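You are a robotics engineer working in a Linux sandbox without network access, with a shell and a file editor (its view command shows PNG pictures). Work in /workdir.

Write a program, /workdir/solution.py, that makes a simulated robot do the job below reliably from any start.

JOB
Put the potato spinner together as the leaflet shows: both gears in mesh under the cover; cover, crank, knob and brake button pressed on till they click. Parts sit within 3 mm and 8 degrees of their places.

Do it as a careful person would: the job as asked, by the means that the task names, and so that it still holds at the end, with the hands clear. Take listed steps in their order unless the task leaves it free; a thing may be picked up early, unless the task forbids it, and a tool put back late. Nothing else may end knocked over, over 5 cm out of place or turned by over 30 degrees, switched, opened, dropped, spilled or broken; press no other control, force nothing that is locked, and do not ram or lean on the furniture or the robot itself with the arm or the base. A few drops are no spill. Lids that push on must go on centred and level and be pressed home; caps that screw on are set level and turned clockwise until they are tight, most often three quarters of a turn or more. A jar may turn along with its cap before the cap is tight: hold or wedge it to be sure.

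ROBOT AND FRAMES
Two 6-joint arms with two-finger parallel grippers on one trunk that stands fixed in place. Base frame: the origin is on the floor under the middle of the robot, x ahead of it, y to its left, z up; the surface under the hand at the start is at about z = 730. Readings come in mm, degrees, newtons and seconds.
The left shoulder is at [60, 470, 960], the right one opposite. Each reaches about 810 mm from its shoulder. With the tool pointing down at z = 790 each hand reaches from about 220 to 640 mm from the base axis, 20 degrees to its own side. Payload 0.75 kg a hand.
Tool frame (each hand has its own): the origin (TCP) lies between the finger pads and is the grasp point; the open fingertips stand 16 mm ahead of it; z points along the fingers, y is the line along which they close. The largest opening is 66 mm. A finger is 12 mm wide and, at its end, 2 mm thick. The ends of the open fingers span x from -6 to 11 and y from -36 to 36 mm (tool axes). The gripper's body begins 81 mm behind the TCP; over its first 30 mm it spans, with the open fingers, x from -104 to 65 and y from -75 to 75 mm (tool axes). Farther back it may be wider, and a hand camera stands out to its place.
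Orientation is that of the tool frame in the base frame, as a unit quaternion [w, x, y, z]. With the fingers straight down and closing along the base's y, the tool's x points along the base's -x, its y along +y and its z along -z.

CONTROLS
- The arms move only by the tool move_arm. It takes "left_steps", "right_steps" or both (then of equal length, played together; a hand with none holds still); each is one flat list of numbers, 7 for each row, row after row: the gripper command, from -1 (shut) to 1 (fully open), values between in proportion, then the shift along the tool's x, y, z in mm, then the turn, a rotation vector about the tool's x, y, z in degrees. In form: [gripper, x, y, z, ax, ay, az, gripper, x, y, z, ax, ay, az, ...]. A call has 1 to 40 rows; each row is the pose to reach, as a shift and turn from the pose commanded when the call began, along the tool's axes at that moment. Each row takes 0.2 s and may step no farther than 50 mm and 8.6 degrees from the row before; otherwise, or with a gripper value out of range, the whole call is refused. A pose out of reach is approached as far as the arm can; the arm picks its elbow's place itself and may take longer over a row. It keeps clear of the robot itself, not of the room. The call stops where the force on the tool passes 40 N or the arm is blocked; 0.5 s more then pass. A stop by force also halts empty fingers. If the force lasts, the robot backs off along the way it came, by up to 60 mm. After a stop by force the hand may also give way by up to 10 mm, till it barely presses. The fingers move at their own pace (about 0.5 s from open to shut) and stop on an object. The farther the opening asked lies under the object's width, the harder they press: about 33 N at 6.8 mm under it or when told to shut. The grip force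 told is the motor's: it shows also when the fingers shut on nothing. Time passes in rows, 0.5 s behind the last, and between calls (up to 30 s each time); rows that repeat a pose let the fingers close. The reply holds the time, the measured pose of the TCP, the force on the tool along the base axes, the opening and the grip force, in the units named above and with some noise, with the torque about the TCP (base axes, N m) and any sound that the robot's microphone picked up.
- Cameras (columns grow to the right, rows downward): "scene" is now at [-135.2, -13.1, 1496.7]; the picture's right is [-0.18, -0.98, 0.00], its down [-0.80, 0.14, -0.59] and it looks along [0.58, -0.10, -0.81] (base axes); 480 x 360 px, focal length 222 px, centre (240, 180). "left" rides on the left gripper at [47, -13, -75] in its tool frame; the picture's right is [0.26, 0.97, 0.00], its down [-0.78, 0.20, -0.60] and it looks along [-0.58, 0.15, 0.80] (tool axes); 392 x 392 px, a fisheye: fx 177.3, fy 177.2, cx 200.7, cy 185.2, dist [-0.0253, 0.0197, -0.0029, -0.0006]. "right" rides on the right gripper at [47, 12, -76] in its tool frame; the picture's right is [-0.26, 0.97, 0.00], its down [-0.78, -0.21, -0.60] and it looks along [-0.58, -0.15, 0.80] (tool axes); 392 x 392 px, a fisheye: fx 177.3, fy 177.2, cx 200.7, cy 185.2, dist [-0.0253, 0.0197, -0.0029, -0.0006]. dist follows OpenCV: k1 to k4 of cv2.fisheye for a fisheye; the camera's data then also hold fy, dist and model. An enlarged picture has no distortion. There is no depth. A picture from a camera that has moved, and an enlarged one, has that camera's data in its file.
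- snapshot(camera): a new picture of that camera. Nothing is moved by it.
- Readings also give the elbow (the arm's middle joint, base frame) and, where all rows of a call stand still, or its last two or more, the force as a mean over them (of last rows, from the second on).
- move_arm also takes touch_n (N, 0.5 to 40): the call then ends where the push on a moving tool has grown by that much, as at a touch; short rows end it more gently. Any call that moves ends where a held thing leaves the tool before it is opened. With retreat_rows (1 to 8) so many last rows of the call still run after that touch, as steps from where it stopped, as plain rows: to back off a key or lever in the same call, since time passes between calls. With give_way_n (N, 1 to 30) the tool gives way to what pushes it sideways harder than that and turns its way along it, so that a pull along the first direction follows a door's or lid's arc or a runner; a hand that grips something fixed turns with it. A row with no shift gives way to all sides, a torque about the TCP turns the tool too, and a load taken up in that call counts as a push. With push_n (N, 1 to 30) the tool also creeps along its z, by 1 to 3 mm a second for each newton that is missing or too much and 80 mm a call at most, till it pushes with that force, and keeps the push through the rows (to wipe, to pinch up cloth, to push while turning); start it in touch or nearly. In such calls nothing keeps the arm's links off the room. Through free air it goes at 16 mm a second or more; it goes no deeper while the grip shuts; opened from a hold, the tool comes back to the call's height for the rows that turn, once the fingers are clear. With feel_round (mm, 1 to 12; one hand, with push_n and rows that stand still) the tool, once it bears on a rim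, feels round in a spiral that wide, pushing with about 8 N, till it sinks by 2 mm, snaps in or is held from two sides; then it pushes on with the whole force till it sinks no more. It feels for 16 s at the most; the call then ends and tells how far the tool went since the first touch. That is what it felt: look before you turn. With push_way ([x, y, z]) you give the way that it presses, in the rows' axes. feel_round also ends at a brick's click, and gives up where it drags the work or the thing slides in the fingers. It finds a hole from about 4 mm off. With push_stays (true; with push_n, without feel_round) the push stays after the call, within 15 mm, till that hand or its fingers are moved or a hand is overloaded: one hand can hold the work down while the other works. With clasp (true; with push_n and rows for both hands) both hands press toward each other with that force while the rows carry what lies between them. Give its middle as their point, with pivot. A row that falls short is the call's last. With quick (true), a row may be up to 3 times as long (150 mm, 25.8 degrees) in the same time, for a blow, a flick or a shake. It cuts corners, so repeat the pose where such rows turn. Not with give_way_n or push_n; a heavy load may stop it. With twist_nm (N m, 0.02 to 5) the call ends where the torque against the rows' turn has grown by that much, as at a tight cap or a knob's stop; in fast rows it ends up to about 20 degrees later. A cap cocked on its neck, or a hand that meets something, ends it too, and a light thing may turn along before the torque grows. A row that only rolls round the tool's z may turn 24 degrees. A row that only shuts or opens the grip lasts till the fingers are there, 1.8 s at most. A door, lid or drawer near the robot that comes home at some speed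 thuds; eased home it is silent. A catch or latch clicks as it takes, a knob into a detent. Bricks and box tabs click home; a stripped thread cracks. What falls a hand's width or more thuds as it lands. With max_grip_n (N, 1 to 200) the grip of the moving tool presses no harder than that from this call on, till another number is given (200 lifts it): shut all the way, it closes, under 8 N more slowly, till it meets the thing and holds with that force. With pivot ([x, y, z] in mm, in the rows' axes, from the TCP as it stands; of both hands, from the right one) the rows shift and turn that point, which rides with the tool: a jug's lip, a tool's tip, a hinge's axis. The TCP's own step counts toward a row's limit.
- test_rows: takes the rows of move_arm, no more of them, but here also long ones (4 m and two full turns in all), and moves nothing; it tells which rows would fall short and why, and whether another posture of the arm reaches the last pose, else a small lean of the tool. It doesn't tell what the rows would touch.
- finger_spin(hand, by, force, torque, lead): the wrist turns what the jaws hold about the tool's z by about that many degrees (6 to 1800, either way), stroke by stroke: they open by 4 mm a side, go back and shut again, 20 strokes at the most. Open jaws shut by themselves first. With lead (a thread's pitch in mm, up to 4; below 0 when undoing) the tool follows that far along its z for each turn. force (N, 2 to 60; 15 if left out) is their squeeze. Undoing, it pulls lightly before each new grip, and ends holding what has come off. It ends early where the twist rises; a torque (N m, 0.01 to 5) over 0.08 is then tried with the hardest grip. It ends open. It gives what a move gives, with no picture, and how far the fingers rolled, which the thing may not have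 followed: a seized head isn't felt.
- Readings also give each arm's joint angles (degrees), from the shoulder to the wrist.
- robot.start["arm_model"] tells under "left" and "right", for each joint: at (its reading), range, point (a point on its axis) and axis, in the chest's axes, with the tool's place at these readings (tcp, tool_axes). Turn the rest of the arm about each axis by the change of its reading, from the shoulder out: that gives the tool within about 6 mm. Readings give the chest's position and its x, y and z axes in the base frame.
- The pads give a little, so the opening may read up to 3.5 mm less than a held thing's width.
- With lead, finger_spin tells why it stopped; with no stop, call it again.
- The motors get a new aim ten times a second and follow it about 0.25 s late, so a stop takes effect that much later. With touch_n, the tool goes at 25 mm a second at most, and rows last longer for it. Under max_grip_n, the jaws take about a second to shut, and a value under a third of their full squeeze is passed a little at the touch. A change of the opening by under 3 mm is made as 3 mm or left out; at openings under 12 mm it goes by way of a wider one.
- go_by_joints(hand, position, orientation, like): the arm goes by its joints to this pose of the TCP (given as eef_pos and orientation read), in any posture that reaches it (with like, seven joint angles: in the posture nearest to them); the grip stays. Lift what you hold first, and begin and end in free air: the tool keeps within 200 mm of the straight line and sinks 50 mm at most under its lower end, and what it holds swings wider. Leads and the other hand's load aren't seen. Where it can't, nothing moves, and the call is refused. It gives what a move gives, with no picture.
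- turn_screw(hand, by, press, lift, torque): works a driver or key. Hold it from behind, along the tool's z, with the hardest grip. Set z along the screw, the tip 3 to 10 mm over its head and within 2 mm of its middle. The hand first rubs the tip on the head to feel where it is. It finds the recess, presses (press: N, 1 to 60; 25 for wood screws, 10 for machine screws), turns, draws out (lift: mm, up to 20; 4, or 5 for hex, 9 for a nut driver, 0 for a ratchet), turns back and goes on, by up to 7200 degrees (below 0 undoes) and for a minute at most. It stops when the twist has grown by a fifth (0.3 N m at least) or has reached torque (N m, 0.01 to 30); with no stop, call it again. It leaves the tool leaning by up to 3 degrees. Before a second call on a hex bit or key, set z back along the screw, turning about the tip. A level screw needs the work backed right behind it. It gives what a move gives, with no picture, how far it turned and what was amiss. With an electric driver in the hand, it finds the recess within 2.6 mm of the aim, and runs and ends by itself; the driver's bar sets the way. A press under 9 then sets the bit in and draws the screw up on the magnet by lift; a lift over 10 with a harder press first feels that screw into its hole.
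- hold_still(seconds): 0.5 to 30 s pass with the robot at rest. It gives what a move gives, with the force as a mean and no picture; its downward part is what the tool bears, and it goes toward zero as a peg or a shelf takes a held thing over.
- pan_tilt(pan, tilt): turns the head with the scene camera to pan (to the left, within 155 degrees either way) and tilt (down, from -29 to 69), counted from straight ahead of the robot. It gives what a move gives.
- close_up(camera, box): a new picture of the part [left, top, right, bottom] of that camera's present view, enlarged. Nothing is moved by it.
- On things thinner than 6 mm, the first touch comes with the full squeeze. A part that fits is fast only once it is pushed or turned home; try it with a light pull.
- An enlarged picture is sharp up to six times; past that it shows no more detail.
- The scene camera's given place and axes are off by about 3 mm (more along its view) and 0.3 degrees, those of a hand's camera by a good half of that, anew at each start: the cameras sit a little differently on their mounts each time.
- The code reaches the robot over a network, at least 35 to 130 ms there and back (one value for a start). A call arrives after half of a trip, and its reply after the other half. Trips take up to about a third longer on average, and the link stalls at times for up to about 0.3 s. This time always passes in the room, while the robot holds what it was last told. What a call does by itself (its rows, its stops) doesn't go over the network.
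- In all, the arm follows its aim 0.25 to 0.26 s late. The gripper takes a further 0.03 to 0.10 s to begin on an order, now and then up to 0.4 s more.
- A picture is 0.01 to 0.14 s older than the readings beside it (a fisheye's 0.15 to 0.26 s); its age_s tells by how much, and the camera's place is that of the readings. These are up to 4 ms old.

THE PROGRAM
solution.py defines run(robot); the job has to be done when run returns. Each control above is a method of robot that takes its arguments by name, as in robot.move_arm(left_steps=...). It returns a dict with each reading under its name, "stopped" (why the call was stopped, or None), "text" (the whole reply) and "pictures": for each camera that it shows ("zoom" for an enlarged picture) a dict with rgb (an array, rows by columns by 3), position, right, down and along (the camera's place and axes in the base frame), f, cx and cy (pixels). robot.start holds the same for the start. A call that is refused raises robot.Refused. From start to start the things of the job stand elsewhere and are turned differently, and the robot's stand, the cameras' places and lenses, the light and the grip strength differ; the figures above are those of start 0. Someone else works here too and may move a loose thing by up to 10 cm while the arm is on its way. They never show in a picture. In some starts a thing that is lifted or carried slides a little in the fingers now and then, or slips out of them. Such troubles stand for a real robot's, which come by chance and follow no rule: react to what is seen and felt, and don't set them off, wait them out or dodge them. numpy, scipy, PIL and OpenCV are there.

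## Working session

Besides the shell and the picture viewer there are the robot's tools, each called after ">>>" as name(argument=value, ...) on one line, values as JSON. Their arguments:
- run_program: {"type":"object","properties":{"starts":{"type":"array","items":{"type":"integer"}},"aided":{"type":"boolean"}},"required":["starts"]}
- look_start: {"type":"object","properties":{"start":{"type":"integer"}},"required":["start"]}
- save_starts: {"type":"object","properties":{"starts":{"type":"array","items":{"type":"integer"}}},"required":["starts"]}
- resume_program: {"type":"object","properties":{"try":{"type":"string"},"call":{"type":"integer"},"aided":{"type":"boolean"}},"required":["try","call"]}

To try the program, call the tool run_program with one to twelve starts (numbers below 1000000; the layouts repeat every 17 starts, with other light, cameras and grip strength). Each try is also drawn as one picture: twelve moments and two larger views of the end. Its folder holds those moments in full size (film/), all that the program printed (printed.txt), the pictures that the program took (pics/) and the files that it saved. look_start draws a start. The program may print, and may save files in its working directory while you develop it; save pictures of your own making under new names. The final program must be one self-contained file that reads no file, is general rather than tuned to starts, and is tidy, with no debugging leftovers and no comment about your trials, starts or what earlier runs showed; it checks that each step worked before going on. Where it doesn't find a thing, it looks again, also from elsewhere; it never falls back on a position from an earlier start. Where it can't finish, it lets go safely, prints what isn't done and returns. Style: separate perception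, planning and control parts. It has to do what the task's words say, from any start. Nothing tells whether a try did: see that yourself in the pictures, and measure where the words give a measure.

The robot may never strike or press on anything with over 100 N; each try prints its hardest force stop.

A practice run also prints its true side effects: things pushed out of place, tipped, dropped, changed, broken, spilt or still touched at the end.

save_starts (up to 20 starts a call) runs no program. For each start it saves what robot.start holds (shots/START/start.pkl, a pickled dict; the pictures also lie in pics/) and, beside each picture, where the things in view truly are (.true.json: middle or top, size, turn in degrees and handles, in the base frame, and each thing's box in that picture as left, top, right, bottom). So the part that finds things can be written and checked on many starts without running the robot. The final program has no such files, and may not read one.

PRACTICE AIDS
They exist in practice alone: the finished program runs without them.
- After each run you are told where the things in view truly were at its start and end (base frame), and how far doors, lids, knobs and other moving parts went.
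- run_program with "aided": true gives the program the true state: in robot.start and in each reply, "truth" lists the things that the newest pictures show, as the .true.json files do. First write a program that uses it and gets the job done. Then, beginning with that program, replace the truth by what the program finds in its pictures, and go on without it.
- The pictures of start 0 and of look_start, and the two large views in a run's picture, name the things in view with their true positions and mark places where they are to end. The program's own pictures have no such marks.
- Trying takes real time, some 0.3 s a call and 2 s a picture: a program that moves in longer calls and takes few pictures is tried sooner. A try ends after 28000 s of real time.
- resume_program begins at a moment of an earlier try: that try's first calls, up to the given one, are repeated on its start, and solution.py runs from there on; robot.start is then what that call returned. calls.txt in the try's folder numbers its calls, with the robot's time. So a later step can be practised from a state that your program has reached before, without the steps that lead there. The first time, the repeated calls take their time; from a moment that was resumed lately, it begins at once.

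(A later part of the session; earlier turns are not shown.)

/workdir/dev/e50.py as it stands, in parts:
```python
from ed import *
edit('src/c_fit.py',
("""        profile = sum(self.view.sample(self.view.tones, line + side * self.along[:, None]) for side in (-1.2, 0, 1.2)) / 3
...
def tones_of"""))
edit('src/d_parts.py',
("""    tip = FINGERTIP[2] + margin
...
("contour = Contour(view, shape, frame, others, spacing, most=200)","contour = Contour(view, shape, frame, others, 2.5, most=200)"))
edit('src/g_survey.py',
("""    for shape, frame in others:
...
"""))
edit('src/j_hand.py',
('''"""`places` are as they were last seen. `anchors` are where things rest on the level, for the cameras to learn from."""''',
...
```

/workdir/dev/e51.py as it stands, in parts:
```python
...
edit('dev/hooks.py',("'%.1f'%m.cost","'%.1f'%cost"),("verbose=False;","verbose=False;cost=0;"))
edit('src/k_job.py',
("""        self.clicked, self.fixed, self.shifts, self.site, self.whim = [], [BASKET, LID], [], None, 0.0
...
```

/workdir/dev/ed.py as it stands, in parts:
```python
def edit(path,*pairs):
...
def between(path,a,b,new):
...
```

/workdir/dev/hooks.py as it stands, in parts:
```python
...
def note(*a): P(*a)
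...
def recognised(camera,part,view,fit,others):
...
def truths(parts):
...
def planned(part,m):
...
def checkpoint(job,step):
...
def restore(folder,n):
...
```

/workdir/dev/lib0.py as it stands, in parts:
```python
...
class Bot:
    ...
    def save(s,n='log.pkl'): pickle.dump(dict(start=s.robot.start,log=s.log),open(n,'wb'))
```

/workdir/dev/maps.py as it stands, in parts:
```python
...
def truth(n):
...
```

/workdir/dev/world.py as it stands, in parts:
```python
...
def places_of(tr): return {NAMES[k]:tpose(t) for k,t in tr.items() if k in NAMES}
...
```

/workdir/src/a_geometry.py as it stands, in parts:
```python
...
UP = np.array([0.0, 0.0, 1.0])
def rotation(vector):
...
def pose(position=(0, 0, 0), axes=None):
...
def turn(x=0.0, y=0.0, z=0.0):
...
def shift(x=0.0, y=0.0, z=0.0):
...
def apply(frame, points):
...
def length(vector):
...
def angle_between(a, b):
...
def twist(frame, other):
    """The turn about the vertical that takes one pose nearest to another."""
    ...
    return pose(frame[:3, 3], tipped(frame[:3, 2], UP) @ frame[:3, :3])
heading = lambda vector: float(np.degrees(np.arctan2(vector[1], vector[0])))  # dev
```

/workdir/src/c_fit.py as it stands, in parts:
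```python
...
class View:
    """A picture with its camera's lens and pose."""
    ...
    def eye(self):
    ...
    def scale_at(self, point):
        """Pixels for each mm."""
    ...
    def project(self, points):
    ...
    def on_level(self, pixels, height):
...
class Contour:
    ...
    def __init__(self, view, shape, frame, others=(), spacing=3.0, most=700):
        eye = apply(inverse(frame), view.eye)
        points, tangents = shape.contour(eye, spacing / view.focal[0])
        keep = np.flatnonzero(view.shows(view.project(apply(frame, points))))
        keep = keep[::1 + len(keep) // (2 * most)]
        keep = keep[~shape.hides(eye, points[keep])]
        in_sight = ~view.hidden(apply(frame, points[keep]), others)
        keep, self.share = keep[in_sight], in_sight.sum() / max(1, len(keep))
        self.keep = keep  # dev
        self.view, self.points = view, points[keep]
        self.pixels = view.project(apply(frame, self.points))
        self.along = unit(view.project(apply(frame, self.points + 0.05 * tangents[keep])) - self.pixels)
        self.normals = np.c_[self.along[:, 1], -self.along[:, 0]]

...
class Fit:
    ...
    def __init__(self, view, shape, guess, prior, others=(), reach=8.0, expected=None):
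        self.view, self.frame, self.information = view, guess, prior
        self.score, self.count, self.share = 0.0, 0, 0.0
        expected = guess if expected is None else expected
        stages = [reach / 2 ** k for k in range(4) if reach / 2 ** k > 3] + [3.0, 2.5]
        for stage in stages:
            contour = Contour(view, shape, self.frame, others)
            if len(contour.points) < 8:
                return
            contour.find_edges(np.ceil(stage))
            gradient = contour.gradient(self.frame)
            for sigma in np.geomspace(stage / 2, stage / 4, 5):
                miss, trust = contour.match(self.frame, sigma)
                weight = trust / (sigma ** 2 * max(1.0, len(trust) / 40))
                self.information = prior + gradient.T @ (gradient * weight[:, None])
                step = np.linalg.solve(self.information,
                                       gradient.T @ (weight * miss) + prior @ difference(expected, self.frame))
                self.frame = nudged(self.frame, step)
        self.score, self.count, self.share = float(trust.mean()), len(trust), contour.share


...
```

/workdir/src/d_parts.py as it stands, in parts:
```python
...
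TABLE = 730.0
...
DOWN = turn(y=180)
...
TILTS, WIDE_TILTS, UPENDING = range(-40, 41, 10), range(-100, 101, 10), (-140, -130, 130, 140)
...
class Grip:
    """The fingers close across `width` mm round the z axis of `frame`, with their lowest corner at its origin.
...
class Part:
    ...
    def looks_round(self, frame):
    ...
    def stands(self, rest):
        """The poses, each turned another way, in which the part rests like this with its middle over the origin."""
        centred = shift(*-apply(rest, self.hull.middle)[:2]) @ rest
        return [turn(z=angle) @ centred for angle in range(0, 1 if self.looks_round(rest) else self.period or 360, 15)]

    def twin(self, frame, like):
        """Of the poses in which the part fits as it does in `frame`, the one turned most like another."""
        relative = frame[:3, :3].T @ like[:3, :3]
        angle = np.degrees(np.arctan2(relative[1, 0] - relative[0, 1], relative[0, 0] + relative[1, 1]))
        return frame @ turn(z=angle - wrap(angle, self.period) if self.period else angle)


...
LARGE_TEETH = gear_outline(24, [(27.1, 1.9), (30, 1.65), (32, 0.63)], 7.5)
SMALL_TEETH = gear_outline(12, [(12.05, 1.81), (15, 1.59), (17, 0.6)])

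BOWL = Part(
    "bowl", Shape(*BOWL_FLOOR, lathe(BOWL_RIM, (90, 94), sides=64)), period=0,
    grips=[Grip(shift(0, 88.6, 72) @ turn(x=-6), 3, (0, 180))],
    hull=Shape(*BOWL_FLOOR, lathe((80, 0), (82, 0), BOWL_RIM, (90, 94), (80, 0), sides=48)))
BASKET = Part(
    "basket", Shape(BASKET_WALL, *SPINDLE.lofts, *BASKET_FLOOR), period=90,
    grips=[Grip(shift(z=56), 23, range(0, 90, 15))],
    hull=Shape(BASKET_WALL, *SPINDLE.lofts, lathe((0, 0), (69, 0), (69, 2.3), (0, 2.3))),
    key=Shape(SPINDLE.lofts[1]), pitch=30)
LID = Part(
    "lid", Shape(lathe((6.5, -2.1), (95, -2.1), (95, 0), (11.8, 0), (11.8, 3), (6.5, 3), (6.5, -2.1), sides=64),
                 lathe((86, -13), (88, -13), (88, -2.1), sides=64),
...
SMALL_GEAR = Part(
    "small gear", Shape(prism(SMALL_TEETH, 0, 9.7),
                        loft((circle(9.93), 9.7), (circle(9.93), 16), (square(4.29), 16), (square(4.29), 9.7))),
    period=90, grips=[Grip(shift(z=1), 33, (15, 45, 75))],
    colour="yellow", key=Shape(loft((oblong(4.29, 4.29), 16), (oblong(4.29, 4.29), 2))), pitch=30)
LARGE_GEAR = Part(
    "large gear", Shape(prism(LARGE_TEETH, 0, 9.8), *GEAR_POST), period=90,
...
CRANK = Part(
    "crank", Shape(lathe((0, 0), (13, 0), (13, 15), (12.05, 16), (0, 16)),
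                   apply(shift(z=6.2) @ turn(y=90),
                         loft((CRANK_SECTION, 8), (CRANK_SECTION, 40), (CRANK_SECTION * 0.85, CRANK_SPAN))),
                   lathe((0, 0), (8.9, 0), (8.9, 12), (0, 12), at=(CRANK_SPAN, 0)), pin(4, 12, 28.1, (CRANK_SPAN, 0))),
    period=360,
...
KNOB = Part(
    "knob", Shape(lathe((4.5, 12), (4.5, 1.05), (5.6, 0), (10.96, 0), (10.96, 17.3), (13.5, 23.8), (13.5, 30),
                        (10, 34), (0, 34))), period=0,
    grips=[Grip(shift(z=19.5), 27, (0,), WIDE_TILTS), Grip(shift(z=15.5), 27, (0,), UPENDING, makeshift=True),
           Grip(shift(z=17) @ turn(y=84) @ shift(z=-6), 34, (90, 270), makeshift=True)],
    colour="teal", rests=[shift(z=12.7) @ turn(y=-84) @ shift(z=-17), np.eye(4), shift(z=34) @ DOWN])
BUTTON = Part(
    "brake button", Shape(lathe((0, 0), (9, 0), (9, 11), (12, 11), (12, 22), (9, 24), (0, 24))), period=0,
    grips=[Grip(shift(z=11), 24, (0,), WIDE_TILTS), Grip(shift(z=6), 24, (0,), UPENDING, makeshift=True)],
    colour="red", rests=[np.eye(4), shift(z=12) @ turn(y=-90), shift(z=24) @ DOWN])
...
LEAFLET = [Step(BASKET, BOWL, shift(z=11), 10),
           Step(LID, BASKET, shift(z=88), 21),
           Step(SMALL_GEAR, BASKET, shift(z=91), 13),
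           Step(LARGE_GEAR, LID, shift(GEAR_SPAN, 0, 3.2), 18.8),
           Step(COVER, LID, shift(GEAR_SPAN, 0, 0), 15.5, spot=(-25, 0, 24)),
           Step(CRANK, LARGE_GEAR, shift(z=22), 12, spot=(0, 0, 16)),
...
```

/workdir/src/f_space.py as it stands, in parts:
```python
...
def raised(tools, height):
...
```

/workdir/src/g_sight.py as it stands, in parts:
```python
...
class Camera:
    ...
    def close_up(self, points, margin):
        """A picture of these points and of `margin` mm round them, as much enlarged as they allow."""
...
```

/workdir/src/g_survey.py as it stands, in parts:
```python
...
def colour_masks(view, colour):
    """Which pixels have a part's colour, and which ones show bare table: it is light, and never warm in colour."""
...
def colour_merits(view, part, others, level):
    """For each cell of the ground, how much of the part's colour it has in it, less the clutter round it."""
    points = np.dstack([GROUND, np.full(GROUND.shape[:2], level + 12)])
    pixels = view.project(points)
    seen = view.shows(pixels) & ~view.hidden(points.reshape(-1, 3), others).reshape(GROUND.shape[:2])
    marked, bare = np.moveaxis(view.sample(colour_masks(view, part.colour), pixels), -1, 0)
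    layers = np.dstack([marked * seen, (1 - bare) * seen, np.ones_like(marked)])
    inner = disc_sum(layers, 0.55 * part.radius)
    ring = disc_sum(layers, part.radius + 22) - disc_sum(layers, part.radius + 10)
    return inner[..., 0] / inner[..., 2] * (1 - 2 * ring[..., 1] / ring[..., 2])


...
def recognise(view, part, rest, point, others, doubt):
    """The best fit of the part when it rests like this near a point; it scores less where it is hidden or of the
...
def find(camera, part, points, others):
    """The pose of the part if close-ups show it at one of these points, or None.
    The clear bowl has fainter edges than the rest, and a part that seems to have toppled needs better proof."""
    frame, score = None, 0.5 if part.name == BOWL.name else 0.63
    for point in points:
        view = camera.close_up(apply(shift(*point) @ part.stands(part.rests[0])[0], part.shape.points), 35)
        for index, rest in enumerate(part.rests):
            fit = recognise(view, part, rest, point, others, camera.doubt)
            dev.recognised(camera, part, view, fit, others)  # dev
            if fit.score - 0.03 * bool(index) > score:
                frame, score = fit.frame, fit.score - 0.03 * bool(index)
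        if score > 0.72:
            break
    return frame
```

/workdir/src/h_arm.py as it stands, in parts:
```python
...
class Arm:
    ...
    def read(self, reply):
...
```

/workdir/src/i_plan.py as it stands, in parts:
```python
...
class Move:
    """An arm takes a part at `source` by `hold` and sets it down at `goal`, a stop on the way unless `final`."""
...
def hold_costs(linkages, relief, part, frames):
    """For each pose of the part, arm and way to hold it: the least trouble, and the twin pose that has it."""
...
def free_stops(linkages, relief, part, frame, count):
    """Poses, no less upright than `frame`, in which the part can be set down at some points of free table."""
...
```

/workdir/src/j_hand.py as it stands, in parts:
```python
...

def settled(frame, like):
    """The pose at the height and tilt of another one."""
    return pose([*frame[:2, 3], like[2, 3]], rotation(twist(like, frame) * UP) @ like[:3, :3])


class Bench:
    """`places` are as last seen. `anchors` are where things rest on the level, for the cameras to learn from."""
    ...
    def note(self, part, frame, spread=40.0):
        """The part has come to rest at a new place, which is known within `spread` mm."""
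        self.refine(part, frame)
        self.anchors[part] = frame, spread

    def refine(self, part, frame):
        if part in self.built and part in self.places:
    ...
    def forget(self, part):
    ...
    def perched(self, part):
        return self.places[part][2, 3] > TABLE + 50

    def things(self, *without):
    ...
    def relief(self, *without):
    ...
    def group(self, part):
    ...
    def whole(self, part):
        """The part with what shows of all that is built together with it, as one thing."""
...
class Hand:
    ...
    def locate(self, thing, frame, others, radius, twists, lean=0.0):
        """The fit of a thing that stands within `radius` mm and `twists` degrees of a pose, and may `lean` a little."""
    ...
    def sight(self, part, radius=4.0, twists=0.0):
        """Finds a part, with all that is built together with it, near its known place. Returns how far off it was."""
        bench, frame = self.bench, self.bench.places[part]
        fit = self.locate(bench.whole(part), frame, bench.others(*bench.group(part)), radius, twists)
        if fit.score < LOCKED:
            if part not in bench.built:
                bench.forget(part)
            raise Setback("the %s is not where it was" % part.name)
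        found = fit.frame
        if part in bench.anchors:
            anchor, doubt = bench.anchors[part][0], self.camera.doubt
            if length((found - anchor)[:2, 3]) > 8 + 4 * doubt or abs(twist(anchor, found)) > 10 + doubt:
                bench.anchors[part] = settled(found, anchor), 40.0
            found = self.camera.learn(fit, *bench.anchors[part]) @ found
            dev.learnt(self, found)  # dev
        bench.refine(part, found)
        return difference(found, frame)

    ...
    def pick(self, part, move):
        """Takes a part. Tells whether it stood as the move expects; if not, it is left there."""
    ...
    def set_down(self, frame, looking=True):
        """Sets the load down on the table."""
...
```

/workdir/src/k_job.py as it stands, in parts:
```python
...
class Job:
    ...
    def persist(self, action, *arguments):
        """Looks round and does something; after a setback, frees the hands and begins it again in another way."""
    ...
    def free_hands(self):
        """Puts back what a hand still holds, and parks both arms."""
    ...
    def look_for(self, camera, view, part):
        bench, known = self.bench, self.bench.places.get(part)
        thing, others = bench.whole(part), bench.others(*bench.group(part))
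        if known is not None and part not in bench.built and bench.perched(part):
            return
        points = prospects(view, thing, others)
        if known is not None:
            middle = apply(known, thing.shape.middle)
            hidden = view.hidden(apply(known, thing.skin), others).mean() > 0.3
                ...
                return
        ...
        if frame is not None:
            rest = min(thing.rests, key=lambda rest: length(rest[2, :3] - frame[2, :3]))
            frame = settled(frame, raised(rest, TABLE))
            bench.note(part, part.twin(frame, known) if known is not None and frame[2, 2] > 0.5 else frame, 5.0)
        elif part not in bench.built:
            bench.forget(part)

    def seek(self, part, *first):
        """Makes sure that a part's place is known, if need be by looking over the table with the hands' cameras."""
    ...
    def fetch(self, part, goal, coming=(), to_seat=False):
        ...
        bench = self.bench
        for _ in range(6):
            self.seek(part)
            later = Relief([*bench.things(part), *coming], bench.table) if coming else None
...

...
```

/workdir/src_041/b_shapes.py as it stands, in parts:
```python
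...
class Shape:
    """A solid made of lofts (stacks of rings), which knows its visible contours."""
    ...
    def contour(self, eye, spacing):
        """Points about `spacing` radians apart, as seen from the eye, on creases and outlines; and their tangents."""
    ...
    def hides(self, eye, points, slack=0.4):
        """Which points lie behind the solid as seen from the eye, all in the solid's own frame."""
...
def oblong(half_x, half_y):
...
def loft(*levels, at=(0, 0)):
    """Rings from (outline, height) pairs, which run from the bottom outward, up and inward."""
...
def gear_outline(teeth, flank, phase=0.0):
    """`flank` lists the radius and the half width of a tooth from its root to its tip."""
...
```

View /workdir/pics/a.png

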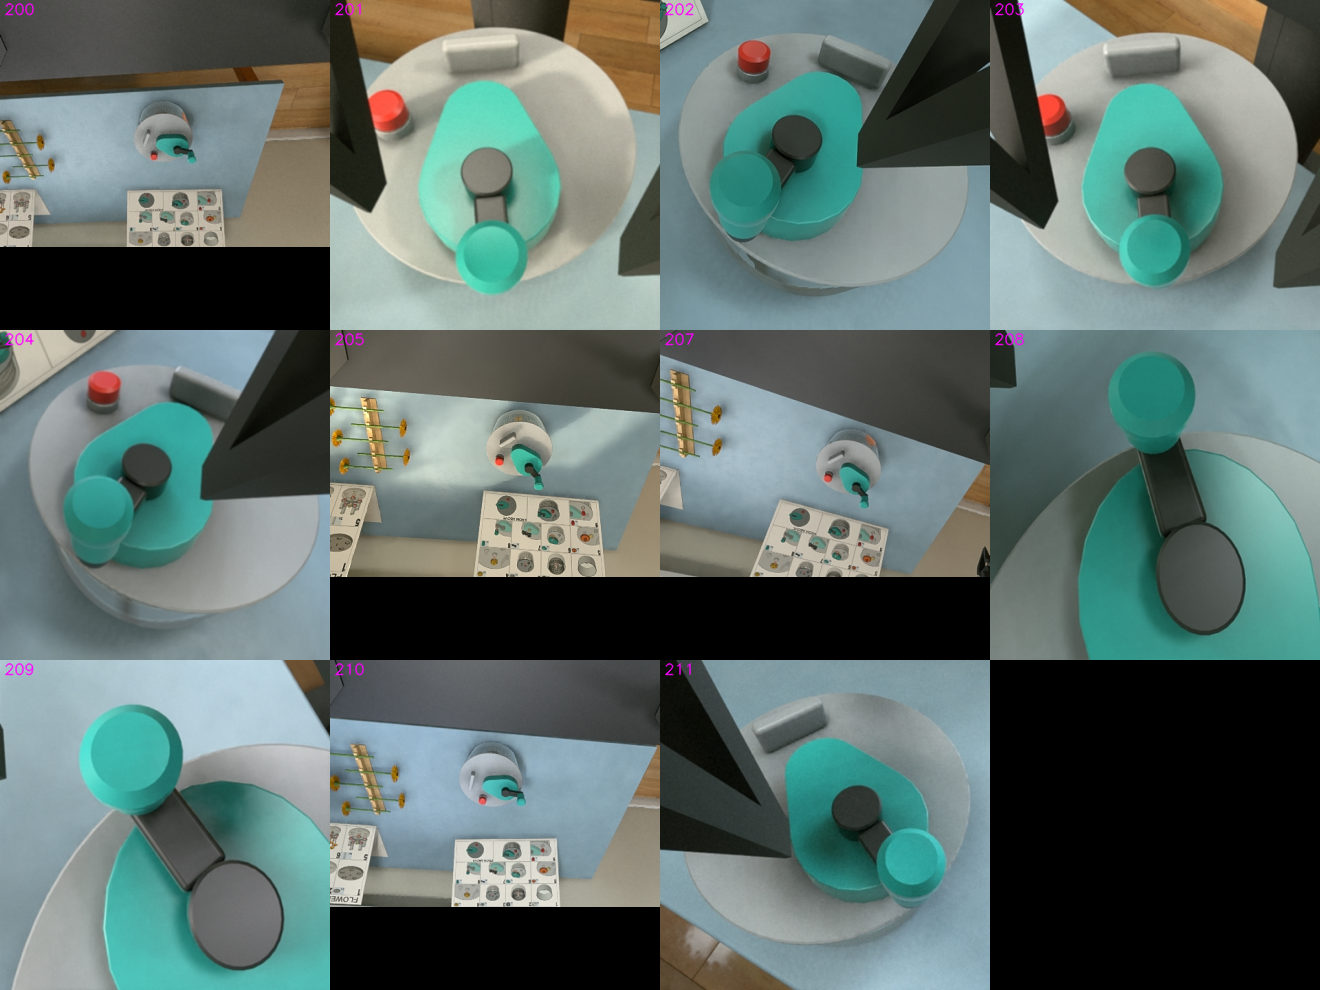

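```bash
cd /workdir/dev; python - <<'E'
from dbg import *
import glob
ims=[]
for s in (208,209):
    im=np.array(Image.open('/workdir/runs/042_start%d/film.png'%s).convert('RGB'))[600:];ims.append(im)
    fs=sorted(glob.glob('/workdir/runs/042_start%d/pics/*_zoom.png'%s),key=lambda f:int(f.split('/')[-1].split('_')[0]))
    o=[f for f in fs if Image.open(f).size[0]==480][-1];print(o,fs[-1])
    a=np.array(Image.open(o).convert('RGB'));ims.append(a)
W=np.zeros((1160,1280,3),np.uint8);W[:400]=ims[0];W[400:800]=ims[2];W[800:,:480]=ims[1];W[800:,500:980]=ims[3];Image.fromarray(W).save('/workdir/pics/a.png')
E
```

```text
/workdir/runs/042_start208/pics/1099_zoom.png /workdir/runs/042_start208/pics/1122_zoom.png
/workdir/runs/042_start209/pics/1114_zoom.png /workdir/runs/042_start209/pics/1139_zoom.png
```

View /workdir/pics/a.png

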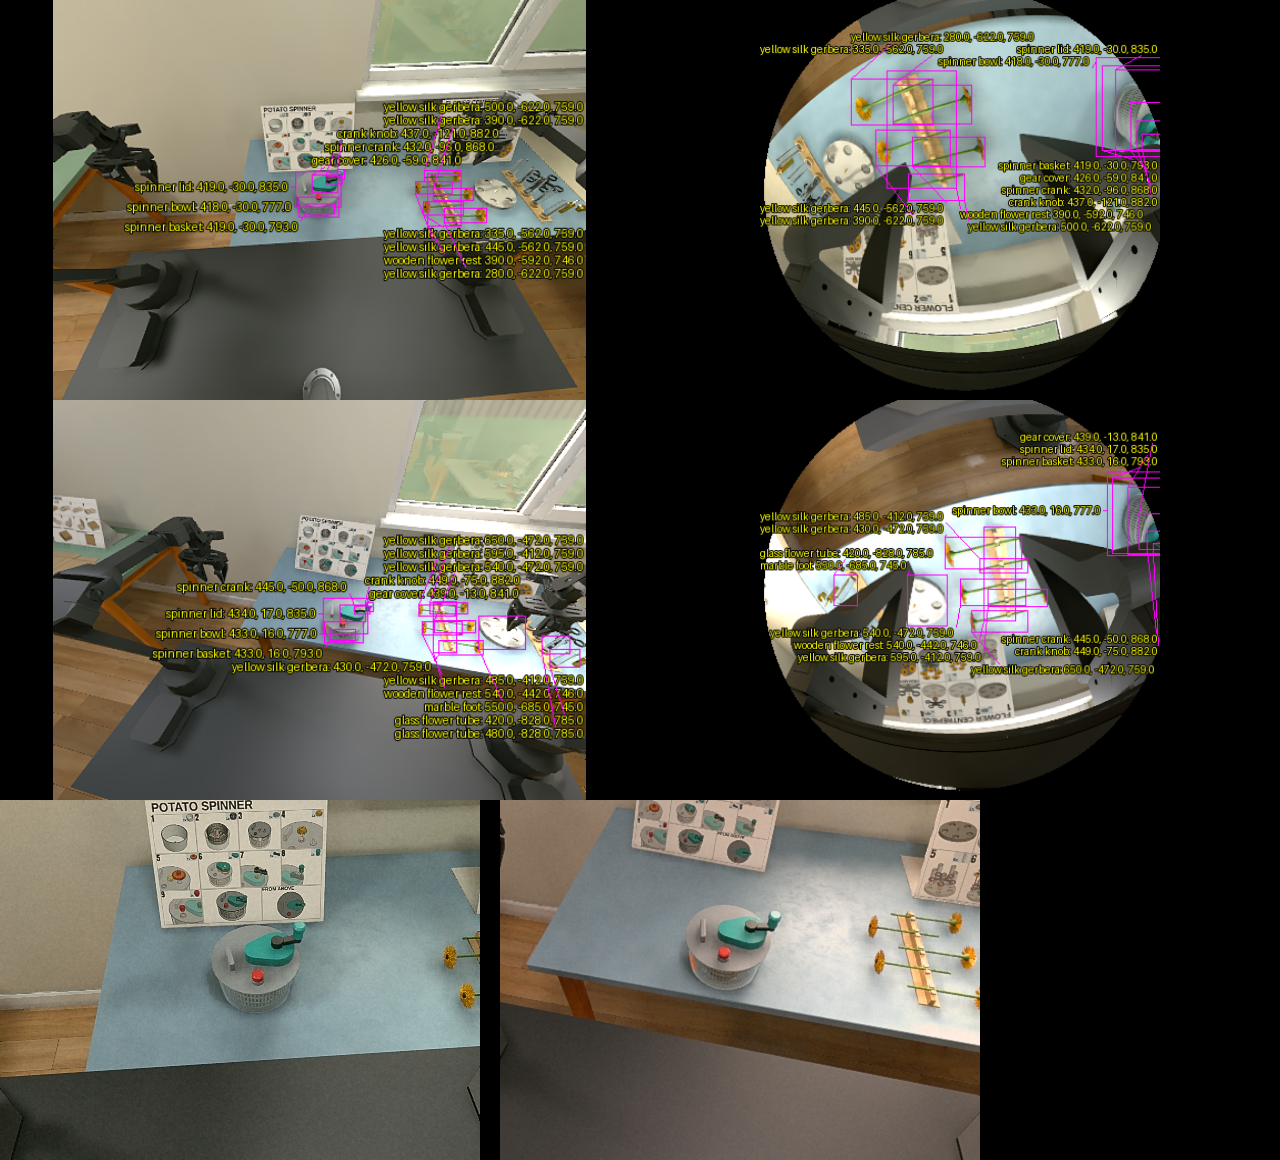

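```bash
cd /workdir/dev; cat world.py rec.py | head -90; python - <<'E'
import json,glob
for n in (398,399): print(open(glob.glob('/workdir/runs/042_start206/pics/%d_*.json'%n)[0]).read())
E
```

```text
from dbg import *
from d_parts import *
NAMES={'spinner bowl':BOWL,'spinner basket':BASKET,'spinner lid':LID,'small gear':SMALL_GEAR,'large gear':LARGE_GEAR,'gear cover':COVER,'spinner crank':CRANK,'crank knob':KNOB,'brake button':BUTTON}
def tpose(t):
    p=NAMES[t['name']];T=pose([t['centre'][0],t['centre'][1],730])@turn(z=t['yaw'])
    if p is COVER:T=T@shift(15.4)
    if p is CRANK:T=T@shift(-21)
    return T@p.rests[0]
def places_of(tr): return {NAMES[k]:tpose(t) for k,t in tr.items() if k in NAMES}
def fmt(T): return '%s tilt %s yaw %.1f'%(T[:3,3].round(1),np.degrees(T[:2,2]).round(1),heading(T[:3,0]))
import pickle,sys,builtins,numpy as np
sys.path[:0]=['/workdir/src','/workdir/dev']
np.set_printoptions(precision=2,suppress=True,linewidth=190)
class Rec:
    "counts calls and keeps the newest truth"
    def __init__(s,robot):
        s._r=robot;s.start=robot.start;s.Refused=robot.Refused;s.calls=0;s.truth={};s._note(robot.start)
    def _note(s,r):
        for t in r.get('truth') or []: s.truth[t['name']]=t
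    def __getattr__(s,n):
        if n.startswith('_'): raise AttributeError(n)
        f=getattr(s._r,n)
        def g(**k):
            s.calls+=1;r=f(**k);s._note(r);return r
        return g
_out=None
def P(*a):
    global _out
    if _out is None:_out=open('out.txt','w')
    print(*a,file=_out,flush=True)
{"position": [438.5, 91.1, 974.1], "right": [0.9528, 0.2913, -0.0854], "down": [0.24, -0.551, 0.7993], "along": [0.1858, -0.782, -0.5949], "f": 177.3, "cx": 200.7, "cy": 185.2, "fy": 177.2, "dist": [-0.0253, 0.0197, -0.0029, -0.0006], "model": "fisheye", "age_s": 0.242}
{"position": [438.5, 91.1, 974.1], "right": [0.9528, 0.2912, -0.0853], "down": [0.2399, -0.5509, 0.7993], "along": [0.1858, -0.7821, -0.5948], "f": 546.2, "cx": 175.3, "cy": 443.1, "age_s": 0.25}
```

```bash
cd /workdir/dev; cat > e52.py <<'E'
from ed import *
edit('src/d_parts.py',
("""    period=90, grips=[Grip(shift(z=1), 33, (15, 45, 75))],
    colour="yellow", key=Shape(loft((oblong(4.29, 4.29), 16), (oblong(4.29, 4.29), 2))), pitch=30)
""","""    period=90,
    grips=[Grip(shift(z=1), 33, TOOTH_GAPS), Grip(shift(z=0.5), 33, TOOTH_GAPS, (-50, 50), makeshift=True),
           Grip(shift(z=-2), 33, TOOTH_GAPS, (-90, 90, -180, *UPENDING), makeshift=True)],
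    colour="yellow", key=Shape(loft((oblong(4.29, 4.29), 16), (oblong(4.29, 4.29), 2))), pitch=30,
    rests=[np.eye(4), shift(z=16) @ DOWN, *(shift(z=16.55) @ turn(y=-90) @ turn(z=gap) for gap in TOOTH_GAPS)])
"""),
("""SMALL_TEETH = gear_outline(12, [(12.05, 1.81), (15, 1.59), (17, 0.6)])
""","""SMALL_TEETH, TOOTH_GAPS = gear_outline(12, [(12.05, 1.81), (15, 1.59), (17, 0.6)]), (15, 45, 75)
"""),
("""        return [turn(z=angle) @ centred for angle in range(0, 1 if self.looks_round(rest) else self.period or 360, 15)]
""","""        period = (self.period or 1) if abs(rest[2, 2]) > 0.5 else 360
        return [turn(z=angle) @ centred for angle in range(0, period, 15)]
"""))
E
python e52.py; cat > t43.py <<'E'
from world import *
from g_survey import *
import glob,json,re
def load(f):
    d=json.load(open(f[:-4]+'.json'));d['rgb']=np.array(Image.open(f).convert('RGB'));return View(d)
def test(f,level,doubt,part=SMALL_GEAR):
    v=load(f);m=colour_masks(v,part.colour)[...,0]
    n,lab,st,cen=cv2.connectedComponentsWithStats(np.uint8(m))
    if n<2:return
    k=1+st[1:,4].argmax();p=v.on_level(cen[k],level+10);size=np.sqrt(st[k,4])/v.scale_at(p)
    if not 20<size<36 or st[k,0]==0 or st[k,1]==0 or st[k,2]<30 or st[k,4]/st[k,2]/st[k,3]<0.45 or abs(p[1])>420:return
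    o=[]
    for r in part.rests[:3]:
        fit=recognise(v,part,r,np.r_[p[:2],level],[],doubt);o.append('%.2f n%3d ev %4.0f'%(fit.score,fit.count,fit.count*(fit.score-.5)))
    print(f.split('runs/')[1][9:],'eye%d'%v.eye[2],'px%d'%st[k,2],' | '.join(o),flush=True);return True
if __name__=='__main__':
  for s in range(200+int(sys.argv[1]),212,2):
    fs=sorted(glob.glob('/workdir/runs/042_start%d/pics/*_zoom.png'%s),key=lambda f:int(f.split('/')[-1].split('_')[0]));a=b=0
    for f in fs:
        z=json.load(open(f[:-4]+'.json'))['position'][2]
        if z>1300 and a<1 and f in fs[:20]:a+=bool(test(f,TABLE,0.6))
        if z<930 and b<2:b+=bool(test(f,TABLE,3))
    if s==206:
        for f in fs[-200::25]+[x for x in fs if '399_' in x]:
            if json.load(open(f[:-4]+'.json'))['position'][2]>930:test(f,829,3)
E
time bash two.sh t43.py
```

```text
200/pics/013_zoom.png eye1515 px46 0.81 n195 ev   60 | 0.78 n146 ev   41 | 0.61 n156 ev   17
200/pics/034_zoom.png eye881 px182 0.82 n688 ev  218 | 0.79 n505 ev  147 | 0.40 n462 ev  -48
200/pics/075_zoom.png eye882 px196 0.82 n738 ev  235 | 0.81 n513 ev  157 | 0.36 n644 ev  -88
202/pics/017_zoom.png eye1488 px55 0.80 n239 ev   73 | 0.78 n176 ev   50 | 0.54 n213 ev    8
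202/pics/059_zoom.png eye863 px188 0.79 n744 ev  214 | 0.76 n561 ev  144 | 0.33 n664 ev -113
202/pics/302_zoom.png eye870 px199 0.80 n722 ev  218 | 0.76 n520 ev  136 | 0.33 n652 ev -112
204/pics/012_zoom.png eye1499 px60 0.81 n252 ev   79 | 0.80 n192 ev   57 | 0.51 n234 ev    3
204/pics/034_zoom.png eye878 px184 0.76 n704 ev  182 | 0.73 n519 ev  117 | 0.24 n612 ev -157
204/pics/057_zoom.png eye880 px181 0.80 n700 ev  209 | 0.79 n495 ev  143 | 0.43 n628 ev  -45
206/pics/032_zoom.png eye884 px185 0.82 n697 ev  225 | 0.82 n481 ev  152 | 0.43 n617 ev  -46
206/pics/348_zoom.png eye898 px203 0.80 n723 ev  218 | 0.82 n450 ev  144 | 0.39 n702 ev  -74
206/pics/543_zoom.png eye1002 px268 0.40 n575 ev  -60 | 0.39 n474 ev  -53 | 0.50 n476 ev   -2
206/pics/671_zoom.png eye994 px229 0.44 n752 ev  -43 | 0.43 n660 ev  -43 | 0.47 n707 ev  -21
206/pics/783_zoom.png eye1508 px56 0.67 n225 ev   38 | 0.82 n176 ev   57 | 0.60 n174 ev   17
208/pics/014_zoom.png eye1496 px46 0.82 n185 ev   59 | 0.80 n136 ev   41 | 0.63 n173 ev   23
208/pics/038_zoom.png eye855 px195 0.81 n714 ev  221 | 0.74 n557 ev  133 | 0.32 n613 ev -111
208/pics/060_zoom.png eye880 px180 0.80 n698 ev  211 | 0.79 n490 ev  141 | 0.32 n598 ev -108
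210/pics/005_zoom.png eye1507 px33 0.54 n183 ev    7 | 0.53 n146 ev    4 | 0.62 n149 ev   18
210/pics/037_zoom.png eye878 px181 0.79 n700 ev  204 | 0.76 n513 ev  132 | 0.33 n625 ev -109
210/pics/075_zoom.png eye882 px85 0.77 n313 ev   83 | 0.73 n252 ev   58 | 0.42 n257 ev  -20
201/pics/012_zoom.png eye1513 px46 0.80 n167 ev   49 | 0.78 n129 ev   36 | 0.55 n160 ev    7
201/pics/059_zoom.png eye866 px190 0.79 n760 ev  219 | 0.75 n580 ev  145 | 0.39 n657 ev  -70
201/pics/378_zoom.png eye874 px198 0.79 n740 ev  211 | 0.75 n541 ev  138 | 0.39 n537 ev  -60
203/pics/005_zoom.png eye1500 px52 0.77 n 78 ev   21 | 0.77 n 49 ev   13 | 0.55 n 60 ev    3
203/pics/053_zoom.png eye900 px187 0.83 n718 ev  236 | 0.84 n486 ev  163 | 0.34 n582 ev  -95
203/pics/074_zoom.png eye892 px200 0.81 n774 ev  243 | 0.81 n526 ev  164 | 0.32 n633 ev -116
205/pics/005_zoom.png eye1488 px34 0.56 n105 ev    6 | 0.51 n 91 ev    0 | 0.61 n142 ev   16
205/pics/094_zoom.png eye868 px198 0.81 n721 ev  221 | 0.78 n517 ev  143 | 0.33 n625 ev -104
205/pics/104_zoom.png eye829 px267 0.79 n514 ev  147 | 0.76 n784 ev  201 | 0.31 n442 ev  -82
207/pics/016_zoom.png eye1497 px52 0.80 n198 ev   59 | 0.79 n147 ev   43 | 0.55 n179 ev    9
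207/pics/054_zoom.png eye897 px186 0.80 n725 ev  219 | 0.82 n491 ev  156 | 0.37 n603 ev  -76
207/pics/073_zoom.png eye879 px199 0.81 n760 ev  233 | 0.80 n528 ev  157 | 0.40 n672 ev  -64
209/pics/196_zoom.png eye850 px93 0.19 n323 ev  -99 | 0.19 n267 ev  -83 | 0.20 n271 ev  -82
209/pics/507_zoom.png eye864 px191 0.80 n695 ev  210 | 0.77 n504 ev  138 | 0.30 n642 ev -131
211/pics/007_zoom.png eye1494 px43 0.81 n174 ev   54 | 0.78 n140 ev   39 | 0.62 n163 ev   19
211/pics/533_zoom.png eye874 px193 0.81 n738 ev  230 | 0.79 n513 ev  150 | 0.32 n501 ev  -90
211/pics/541_zoom.png eye835 px271 0.80 n1059 ev  314 | 0.76 n776 ev  200 | 0.26 n517 ev -123
real	0m20.513s
user	0m33.177s
sys	0m0.555s
```

```bash
cd /workdir/dev; grep -n "\.count\b" ../src/*.py | cut -c1-140; cat > e53.py <<'E'
from ed import *
edit('src/c_fit.py',
("""        keep = keep[::1 + len(keep) // (2 * most)]
        keep = keep[~shape.hides(eye, points[keep])]
""","""        self.stride = 1 + len(keep) // (2 * most)
        keep = keep[::self.stride]
        keep = keep[~shape.hides(eye, points[keep])]
"""),
("float(trust.mean()), len(trust), contour.share\n","""float(trust.mean()), len(trust) * contour.stride, contour.share

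    @property
    def evidence(self):
        \"\"\"By how much the contour that lies on edges outweighs the one that does not.\"\"\"
        return self.count * (self.score - 0.5)
"""))
edit('src/g_survey.py',
('''"""For each cell of the ground, how much of the part's colour it has in it, less the clutter round it."""''',
 '''"""For each cell of the ground, how much of the part's colour it has in it, less the clutter on the table round it."""'''.replace("how much of the part's colour it has in it","how much of the part's colour it has")),
("""(1 - bare) * seen, np.ones_like(marked)])""","""(1 - bare) * seen * (level <= TABLE), np.ones_like(marked)])"""))
between('src/g_survey.py','    frame, score = None, 0.5 if',None,'''    frame, score = None, 0.5 if part.name == BOWL.name else 0.63
    for point in points:
        view = camera.close_up(apply(shift(*point) @ part.stands(part.rests[0])[0], part.shape.points), 35)
        fits = [recognise(view, part, rest, point, others, camera.doubt) for rest in part.rests]
        [dev.recognised(camera, part, view, fit, others) for fit in fits]  # dev
        for toppled in fits[1:]:
            toppled.score -= 0.03
        fit = max(fits, key=lambda fit: fit.evidence)
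        if fit.score > score:
            frame, score = fit.frame, fit.score
        if score > 0.72:
            break
    return frame
''')
edit('src/j_hand.py',
("""def settled(frame, like):
    \"\"\"The pose at the height and tilt of another one.\"\"\"
    return pose([*frame[:2, 3], like[2, 3]], rotation(twist(like, frame) * UP) @ like[:3, :3])


""",""),
("""        self.refine(part, frame)
        self.anchors[part] = frame, spread
""","""        self.refine(part, frame)
        if not self.perched(part):
            self.anchors[part] = frame, spread
"""),
("""        return self.places[part][2, 3] > TABLE + 50
""","""        return part not in self.built and self.places[part][2, 3] > TABLE + 50
"""),
("""        fit = self.locate(bench.whole(part), frame, bench.others(*bench.group(part)), radius, twists)
""","""        thing = bench.whole(part)
        fit = self.locate(thing, frame, bench.others(*bench.group(part)), radius, twists)
"""),
("""            if length((found - anchor)[:2, 3]) > 8 + 4 * doubt or abs(twist(anchor, found)) > 10 + doubt:
                bench.anchors[part] = settled(found, anchor), 40.0
""","""            turned = abs(twist(anchor, found)) > 10 + doubt or angle_between(found[2, :3], anchor[2, :3]) > 20
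            if turned or length((found - anchor)[:2, 3]) > 8 + 4 * doubt:
                bench.anchors[part] = thing.resting(found), 40.0
"""))
edit('src/a_geometry.py',("heading = lambda","""

def settled(frame, like):
    \"\"\"The pose at the height and tilt of another one.\"\"\"
    return pose([*frame[:2, 3], like[2, 3]], rotation(twist(like, frame) * UP) @ like[:3, :3])
heading = lambda"""))
edit('src/d_parts.py',("    def twin(self, frame, like):","""    def resting(self, frame):
        \"\"\"The nearest pose in which the part rests on the table.\"\"\"
        rests = [shift(z=TABLE) @ rest @ twin for rest in self.rests for twin in self.twins]
        return settled(frame, min(rests, key=lambda rest: length(rest[2, :3] - frame[2, :3])))

    def twin(self, frame, like):"""))
edit('src/k_job.py',
("if known is not None and part not in bench.built and bench.perched(part):","if known is not None and bench.perched(part):"),
("""            rest = min(thing.rests, key=lambda rest: length(rest[2, :3] - frame[2, :3]))
            frame = settled(frame, raised(rest, TABLE))
""","""            frame = thing.resting(frame)
"""),
("for _ in range(6):\n            self.seek(part)","for _ in range(8):\n            self.seek(part)"))
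E
python e53.py; cat > t44.py <<'E'
from t43 import *
from maps import truth
for s in range(200+int(sys.argv[1]),212,2):
    pl=places_of(truth(s%17))
    fs=sorted(glob.glob('/workdir/runs/042_start%d/pics/*_zoom.png'%s),key=lambda f:int(f.split('/')[-1].split('_')[0]))[:24]
    for part in (CRANK,KNOB,BUTTON,SMALL_GEAR):
        p=apply(pl[part],part.shape.middle);vs=[v for v in map(load,fs) if v.eye[2]>1300 and v.focal[0]>900]
        v=min(vs,key=lambda v:length(v.project(p)-v.size/2))
        others=[(q.shape,T) for q,T in pl.items() if q not in (part,BOWL)]
        fits=[recognise(v,part,r,np.r_[p[:2],TABLE],others,0.6) for r in part.rests]
        for f in fits[1:]:f.score-=0.03
        print(s,part.name[:5],'%.2f'%fits[0].score,[round(f.evidence) for f in fits],end=' | ')
    print()
E
bash two.sh t44.py
```

```text
../src/c_fit.py:168:        self.score, self.count, self.share = 0.0, 0, 0.0
../src/c_fit.py:184:        self.score, self.count, self.share = float(trust.mean()), len(trust), contour.share
../src/k_job.py:182:                if self.shifts.count(part) > 3:
200 crank 0.80 [49, 10, -2] | 200 knob 0.77 [23, -6, -7] | 200 brake 0.81 [23, 3, -2] | 200 small 0.81 [60, 37, 12, 12, 10] | 
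202 crank 0.77 [53, -7, -13] | 202 knob 0.80 [29, -6, -17] | 202 brake 0.76 [25, -1, -1] | 202 small 0.80 [73, 44, 2, 2, 5] | 
204 crank 0.79 [60, -5, -2] | 204 knob 0.81 [35, -3, -9] | 204 brake 0.78 [30, -5, 2] | 204 small 0.83 [84, 54, 3, -2, -1] | 
206 crank 0.77 [48, -8, -4] | 206 knob 0.85 [29, -12, -8] | 206 brake 0.64 [12, -9, 0] | 206 small 0.79 [62, 40, 2, -3, 3] | 
208 crank 0.78 [45, 2, 1] | 208 knob 0.73 [21, -5, 5] | 208 brake 0.79 [23, 3, 0] | 208 small 0.83 [64, 40, 14, 17, 17] | 
210 crank 0.78 [51, -8, -16] | 210 knob 0.80 [25, -7, -7] | 210 brake 0.76 [24, 0, -5] | 210 small 0.81 [67, 42, 3, 2, 3] | 
201 crank 0.79 [39, -4, -6] | 201 knob 0.78 [23, -1, -2] | 201 brake 0.76 [21, -4, -2] | 201 small 0.79 [48, 32, 3, 6, 2] | 
203 crank 0.77 [49, -6, -2] | 203 knob 0.83 [25, -15, -4] | 203 brake 0.77 [24, -2, 3] | 203 small 0.80 [66, 39, 0, 3, 3] | 
205 crank 0.75 [50, -11, -13] | 205 knob 0.83 [27, -15, -19] | 205 brake 0.74 [25, -6, 3] | 205 small 0.27 [-54, -57, -42, -37, -39] | 
207 crank 0.78 [45, -8, -6] | 207 knob 0.82 [24, -6, -6] | 207 brake 0.74 [20, -2, 0] | 207 small 0.80 [60, 38, 2, -1, -3] | 
209 crank 0.73 [31, -1, -13] | 209 knob 0.33 [-10, -21, -16] | 209 brake 0.35 [-10, -19, -19] | 209 small 0.45 [-5, -6, -13, -17, -21] | 
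211 crank 0.78 [50, 0, 4] | 211 knob 0.83 [29, -2, -1] | 211 brake 0.74 [22, 6, -2] | 211 small 0.79 [51, 34, 9, 9, 11] | 
```

```bash
cd /workdir; grep -h "checkpoint" runs/037_start114/out.txt runs/037_start116/out.txt | head -16; cat > dev/s_flip.py <<'E'
job=dev.restore('037_start114',CK);job.shifts=[];job.straight=False
b=job.bench;part=SMALL_GEAR
def put(rest):
    for _ in range(4):
        fr=b.places[part];rel=b.relief(part)
        spots=[fr[:2,3]]+[s[:2,3] for s in free_stops(job.linkages,rel,BASKET.__class__('x',BUTTON.shape,0,[]),np.eye(4),6)]
        stops=[shift(*p,TABLE)@s for p in spots for r in rest for s in part.stands(r)]
        tk,tw=hold_costs(job.linkages,rel,part,[fr]);st,stw=hold_costs(job.linkages,rel,part,stops)
        e,a,w=np.unravel_index((tk+st).argmin(),st.shape)
        m=Move(list(job.linkages)[a],fr@part.twins[tw[0,a,w]],*part.ways[w],stops[e]@part.twins[stw[e,a,w]],False);dev.cost=(tk+st).min();dev.planned(part,m)
        hand=job.hand(m.side)
        if hand.pick(part,m):hand.set_down(m.goal);dev.note('   ! PUT',dev.truths([part]));return
job.persist(put,part.rests[2:]);job.persist(put,part.rests[1:2])
job.free_hands();b.forget(part);dev.checkpoint(job,None)
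job.persist(job.fit,LEAFLET[2]);job.free_hands()
E
```

```text
== checkpoint 241 basket []
== checkpoint 320 lid []
== checkpoint 413 small gear []
== checkpoint 490 large gear []
== checkpoint 638 cover ['cover']
== checkpoint 742 crank ['cover', 'crank']
== checkpoint 847 knob ['cover', 'crank', 'knob']
== checkpoint 936 brake button ['cover', 'crank', 'knob', 'brake button']
== checkpoint 307 basket []
== checkpoint 392 lid []
== checkpoint 470 small gear []
== checkpoint 543 large gear []
== checkpoint 645 cover ['cover']
== checkpoint 803 crank ['cover', 'crank']
== checkpoint 910 knob ['cover', 'crank', 'knob']
== checkpoint 1008 brake button ['cover', 'crank', 'knob', 'brake button']
```

```bash
cd /workdir; sed -i 's/CK/320/' dev/s_flip.py; python dev/build.py dev dev/s_flip.py
```

```text
(no output)
```

>>> resume_program(try="037_start114", call=320, aided=true)

```text
start 114: the program crashed; ended at 720 s after 197 calls; force stops 0; side effects: none; picture: runs/043_start114/film.png
truly, at the start (base frame, mm): spinner bowl middle [494.0, 43.0, 777.0], turned -16.0 degrees; spinner basket middle [541.0, 292.0, 782.0], turned -173.0 degrees; spinner lid middle [547.0, -232.0, 749.0], turned -11.0 degrees; small gear middle [250.0, 91.0, 738.0], turned 13.0 degrees; large gear middle [273.0, 229.0, 747.0], turned -75.0 degrees; gear cover middle [280.0, 346.0, 742.0], turned -150.0 degrees; spinner crank middle [316.0, -205.0, 744.0], turned 37.0 degrees; crank knob middle [316.0, 7.0, 743.0], turned -144.0 degrees; brake button middle [306.0, 114.0, 742.0], turned 27.0 degrees; yellow silk gerbera middle [385.0, -462.0, 759.0], turned 106.0 degrees; yellow silk gerbera middle [495.0, -462.0, 759.0], turned 106.0 degrees; wooden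 flower rest middle [440.0, -492.0, 746.0], turned -90.0 degrees
truly, at the end (base frame, mm): spinner bowl middle [373.0, -35.0, 777.0], turned -91.0 degrees; spinner basket middle [374.0, -35.0, 793.0], turned 69.0 degrees; spinner lid middle [375.0, -34.0, 835.0], turned 160.0 degrees; small gear middle [488.0, 68.0, 747.0], turned 179.0 degrees; large gear middle [273.0, 229.0, 747.0], turned -75.0 degrees; gear cover middle [280.0, 346.0, 742.0], turned -150.0 degrees; spinner crank middle [316.0, -205.0, 744.0], turned 37.0 degrees; crank knob middle [380.0, 237.0, 742.0], turned 122.0 degrees; brake button middle [306.0, 114.0, 742.0], turned 27.0 degrees; spinner leaflet middle [777.0, 68.0, 863.0], turned -89.0 degrees; yellow silk gerbera middle [330.0, -522.0, 759.0], turned -74.0 degrees; yellow silk gerbera middle [385.0, -462.0, 759.0], turned 106.0 degrees; yellow silk gerbera middle [440.0, -522.0, 759.0], turned -74.0 degrees; wooden flower rest middle [440.0, -492.0, 746.0], turned -90.0 degrees; yellow silk gerbera middle [495.0, -462.0, 759.0], turned 106.0 degrees; yellow silk gerbera middle [550.0, -522.0, 759.0], turned -74.0 degrees
Setback: the small gear is not where it was.
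Setback: a move was refused: steps must be a list of 7 to 280 entries.
Setback: a move was refused: steps must be a list of 7 to 280 entries.
Setback: a move was refused: steps must be a list of 7 to 280 entries.
Setback: a move was refused: steps must be a list of 7 to 280 entries.
Setback: a move was refused: steps must be a list of 7 to 280 entries.
Setback: a move was refused: steps must be a list of 7 to 280 entries.
Setback: a move was refused: steps must be a list of 7 to 280 entries.
Setback: a move was refused: steps must be a list of 7 to 280 entries.
Traceback (most recent call last):
  File "solution.py", line 2067, in run
    try:exec(open('/workdir/dev/s_flip.py').read(),globals())
        ~~~~^^^^^^^^^^^^^^^^^^^^^^^^^^^^^^^^^^^^^^^^^^^^^^^^^
  File "<string>", line 13, in <module>
  File "solution.py", line 1736, in persist
    raise Stuck(reason)
whole.Stuck: a move was refused: steps must be a list of 7 to 280 entries
```

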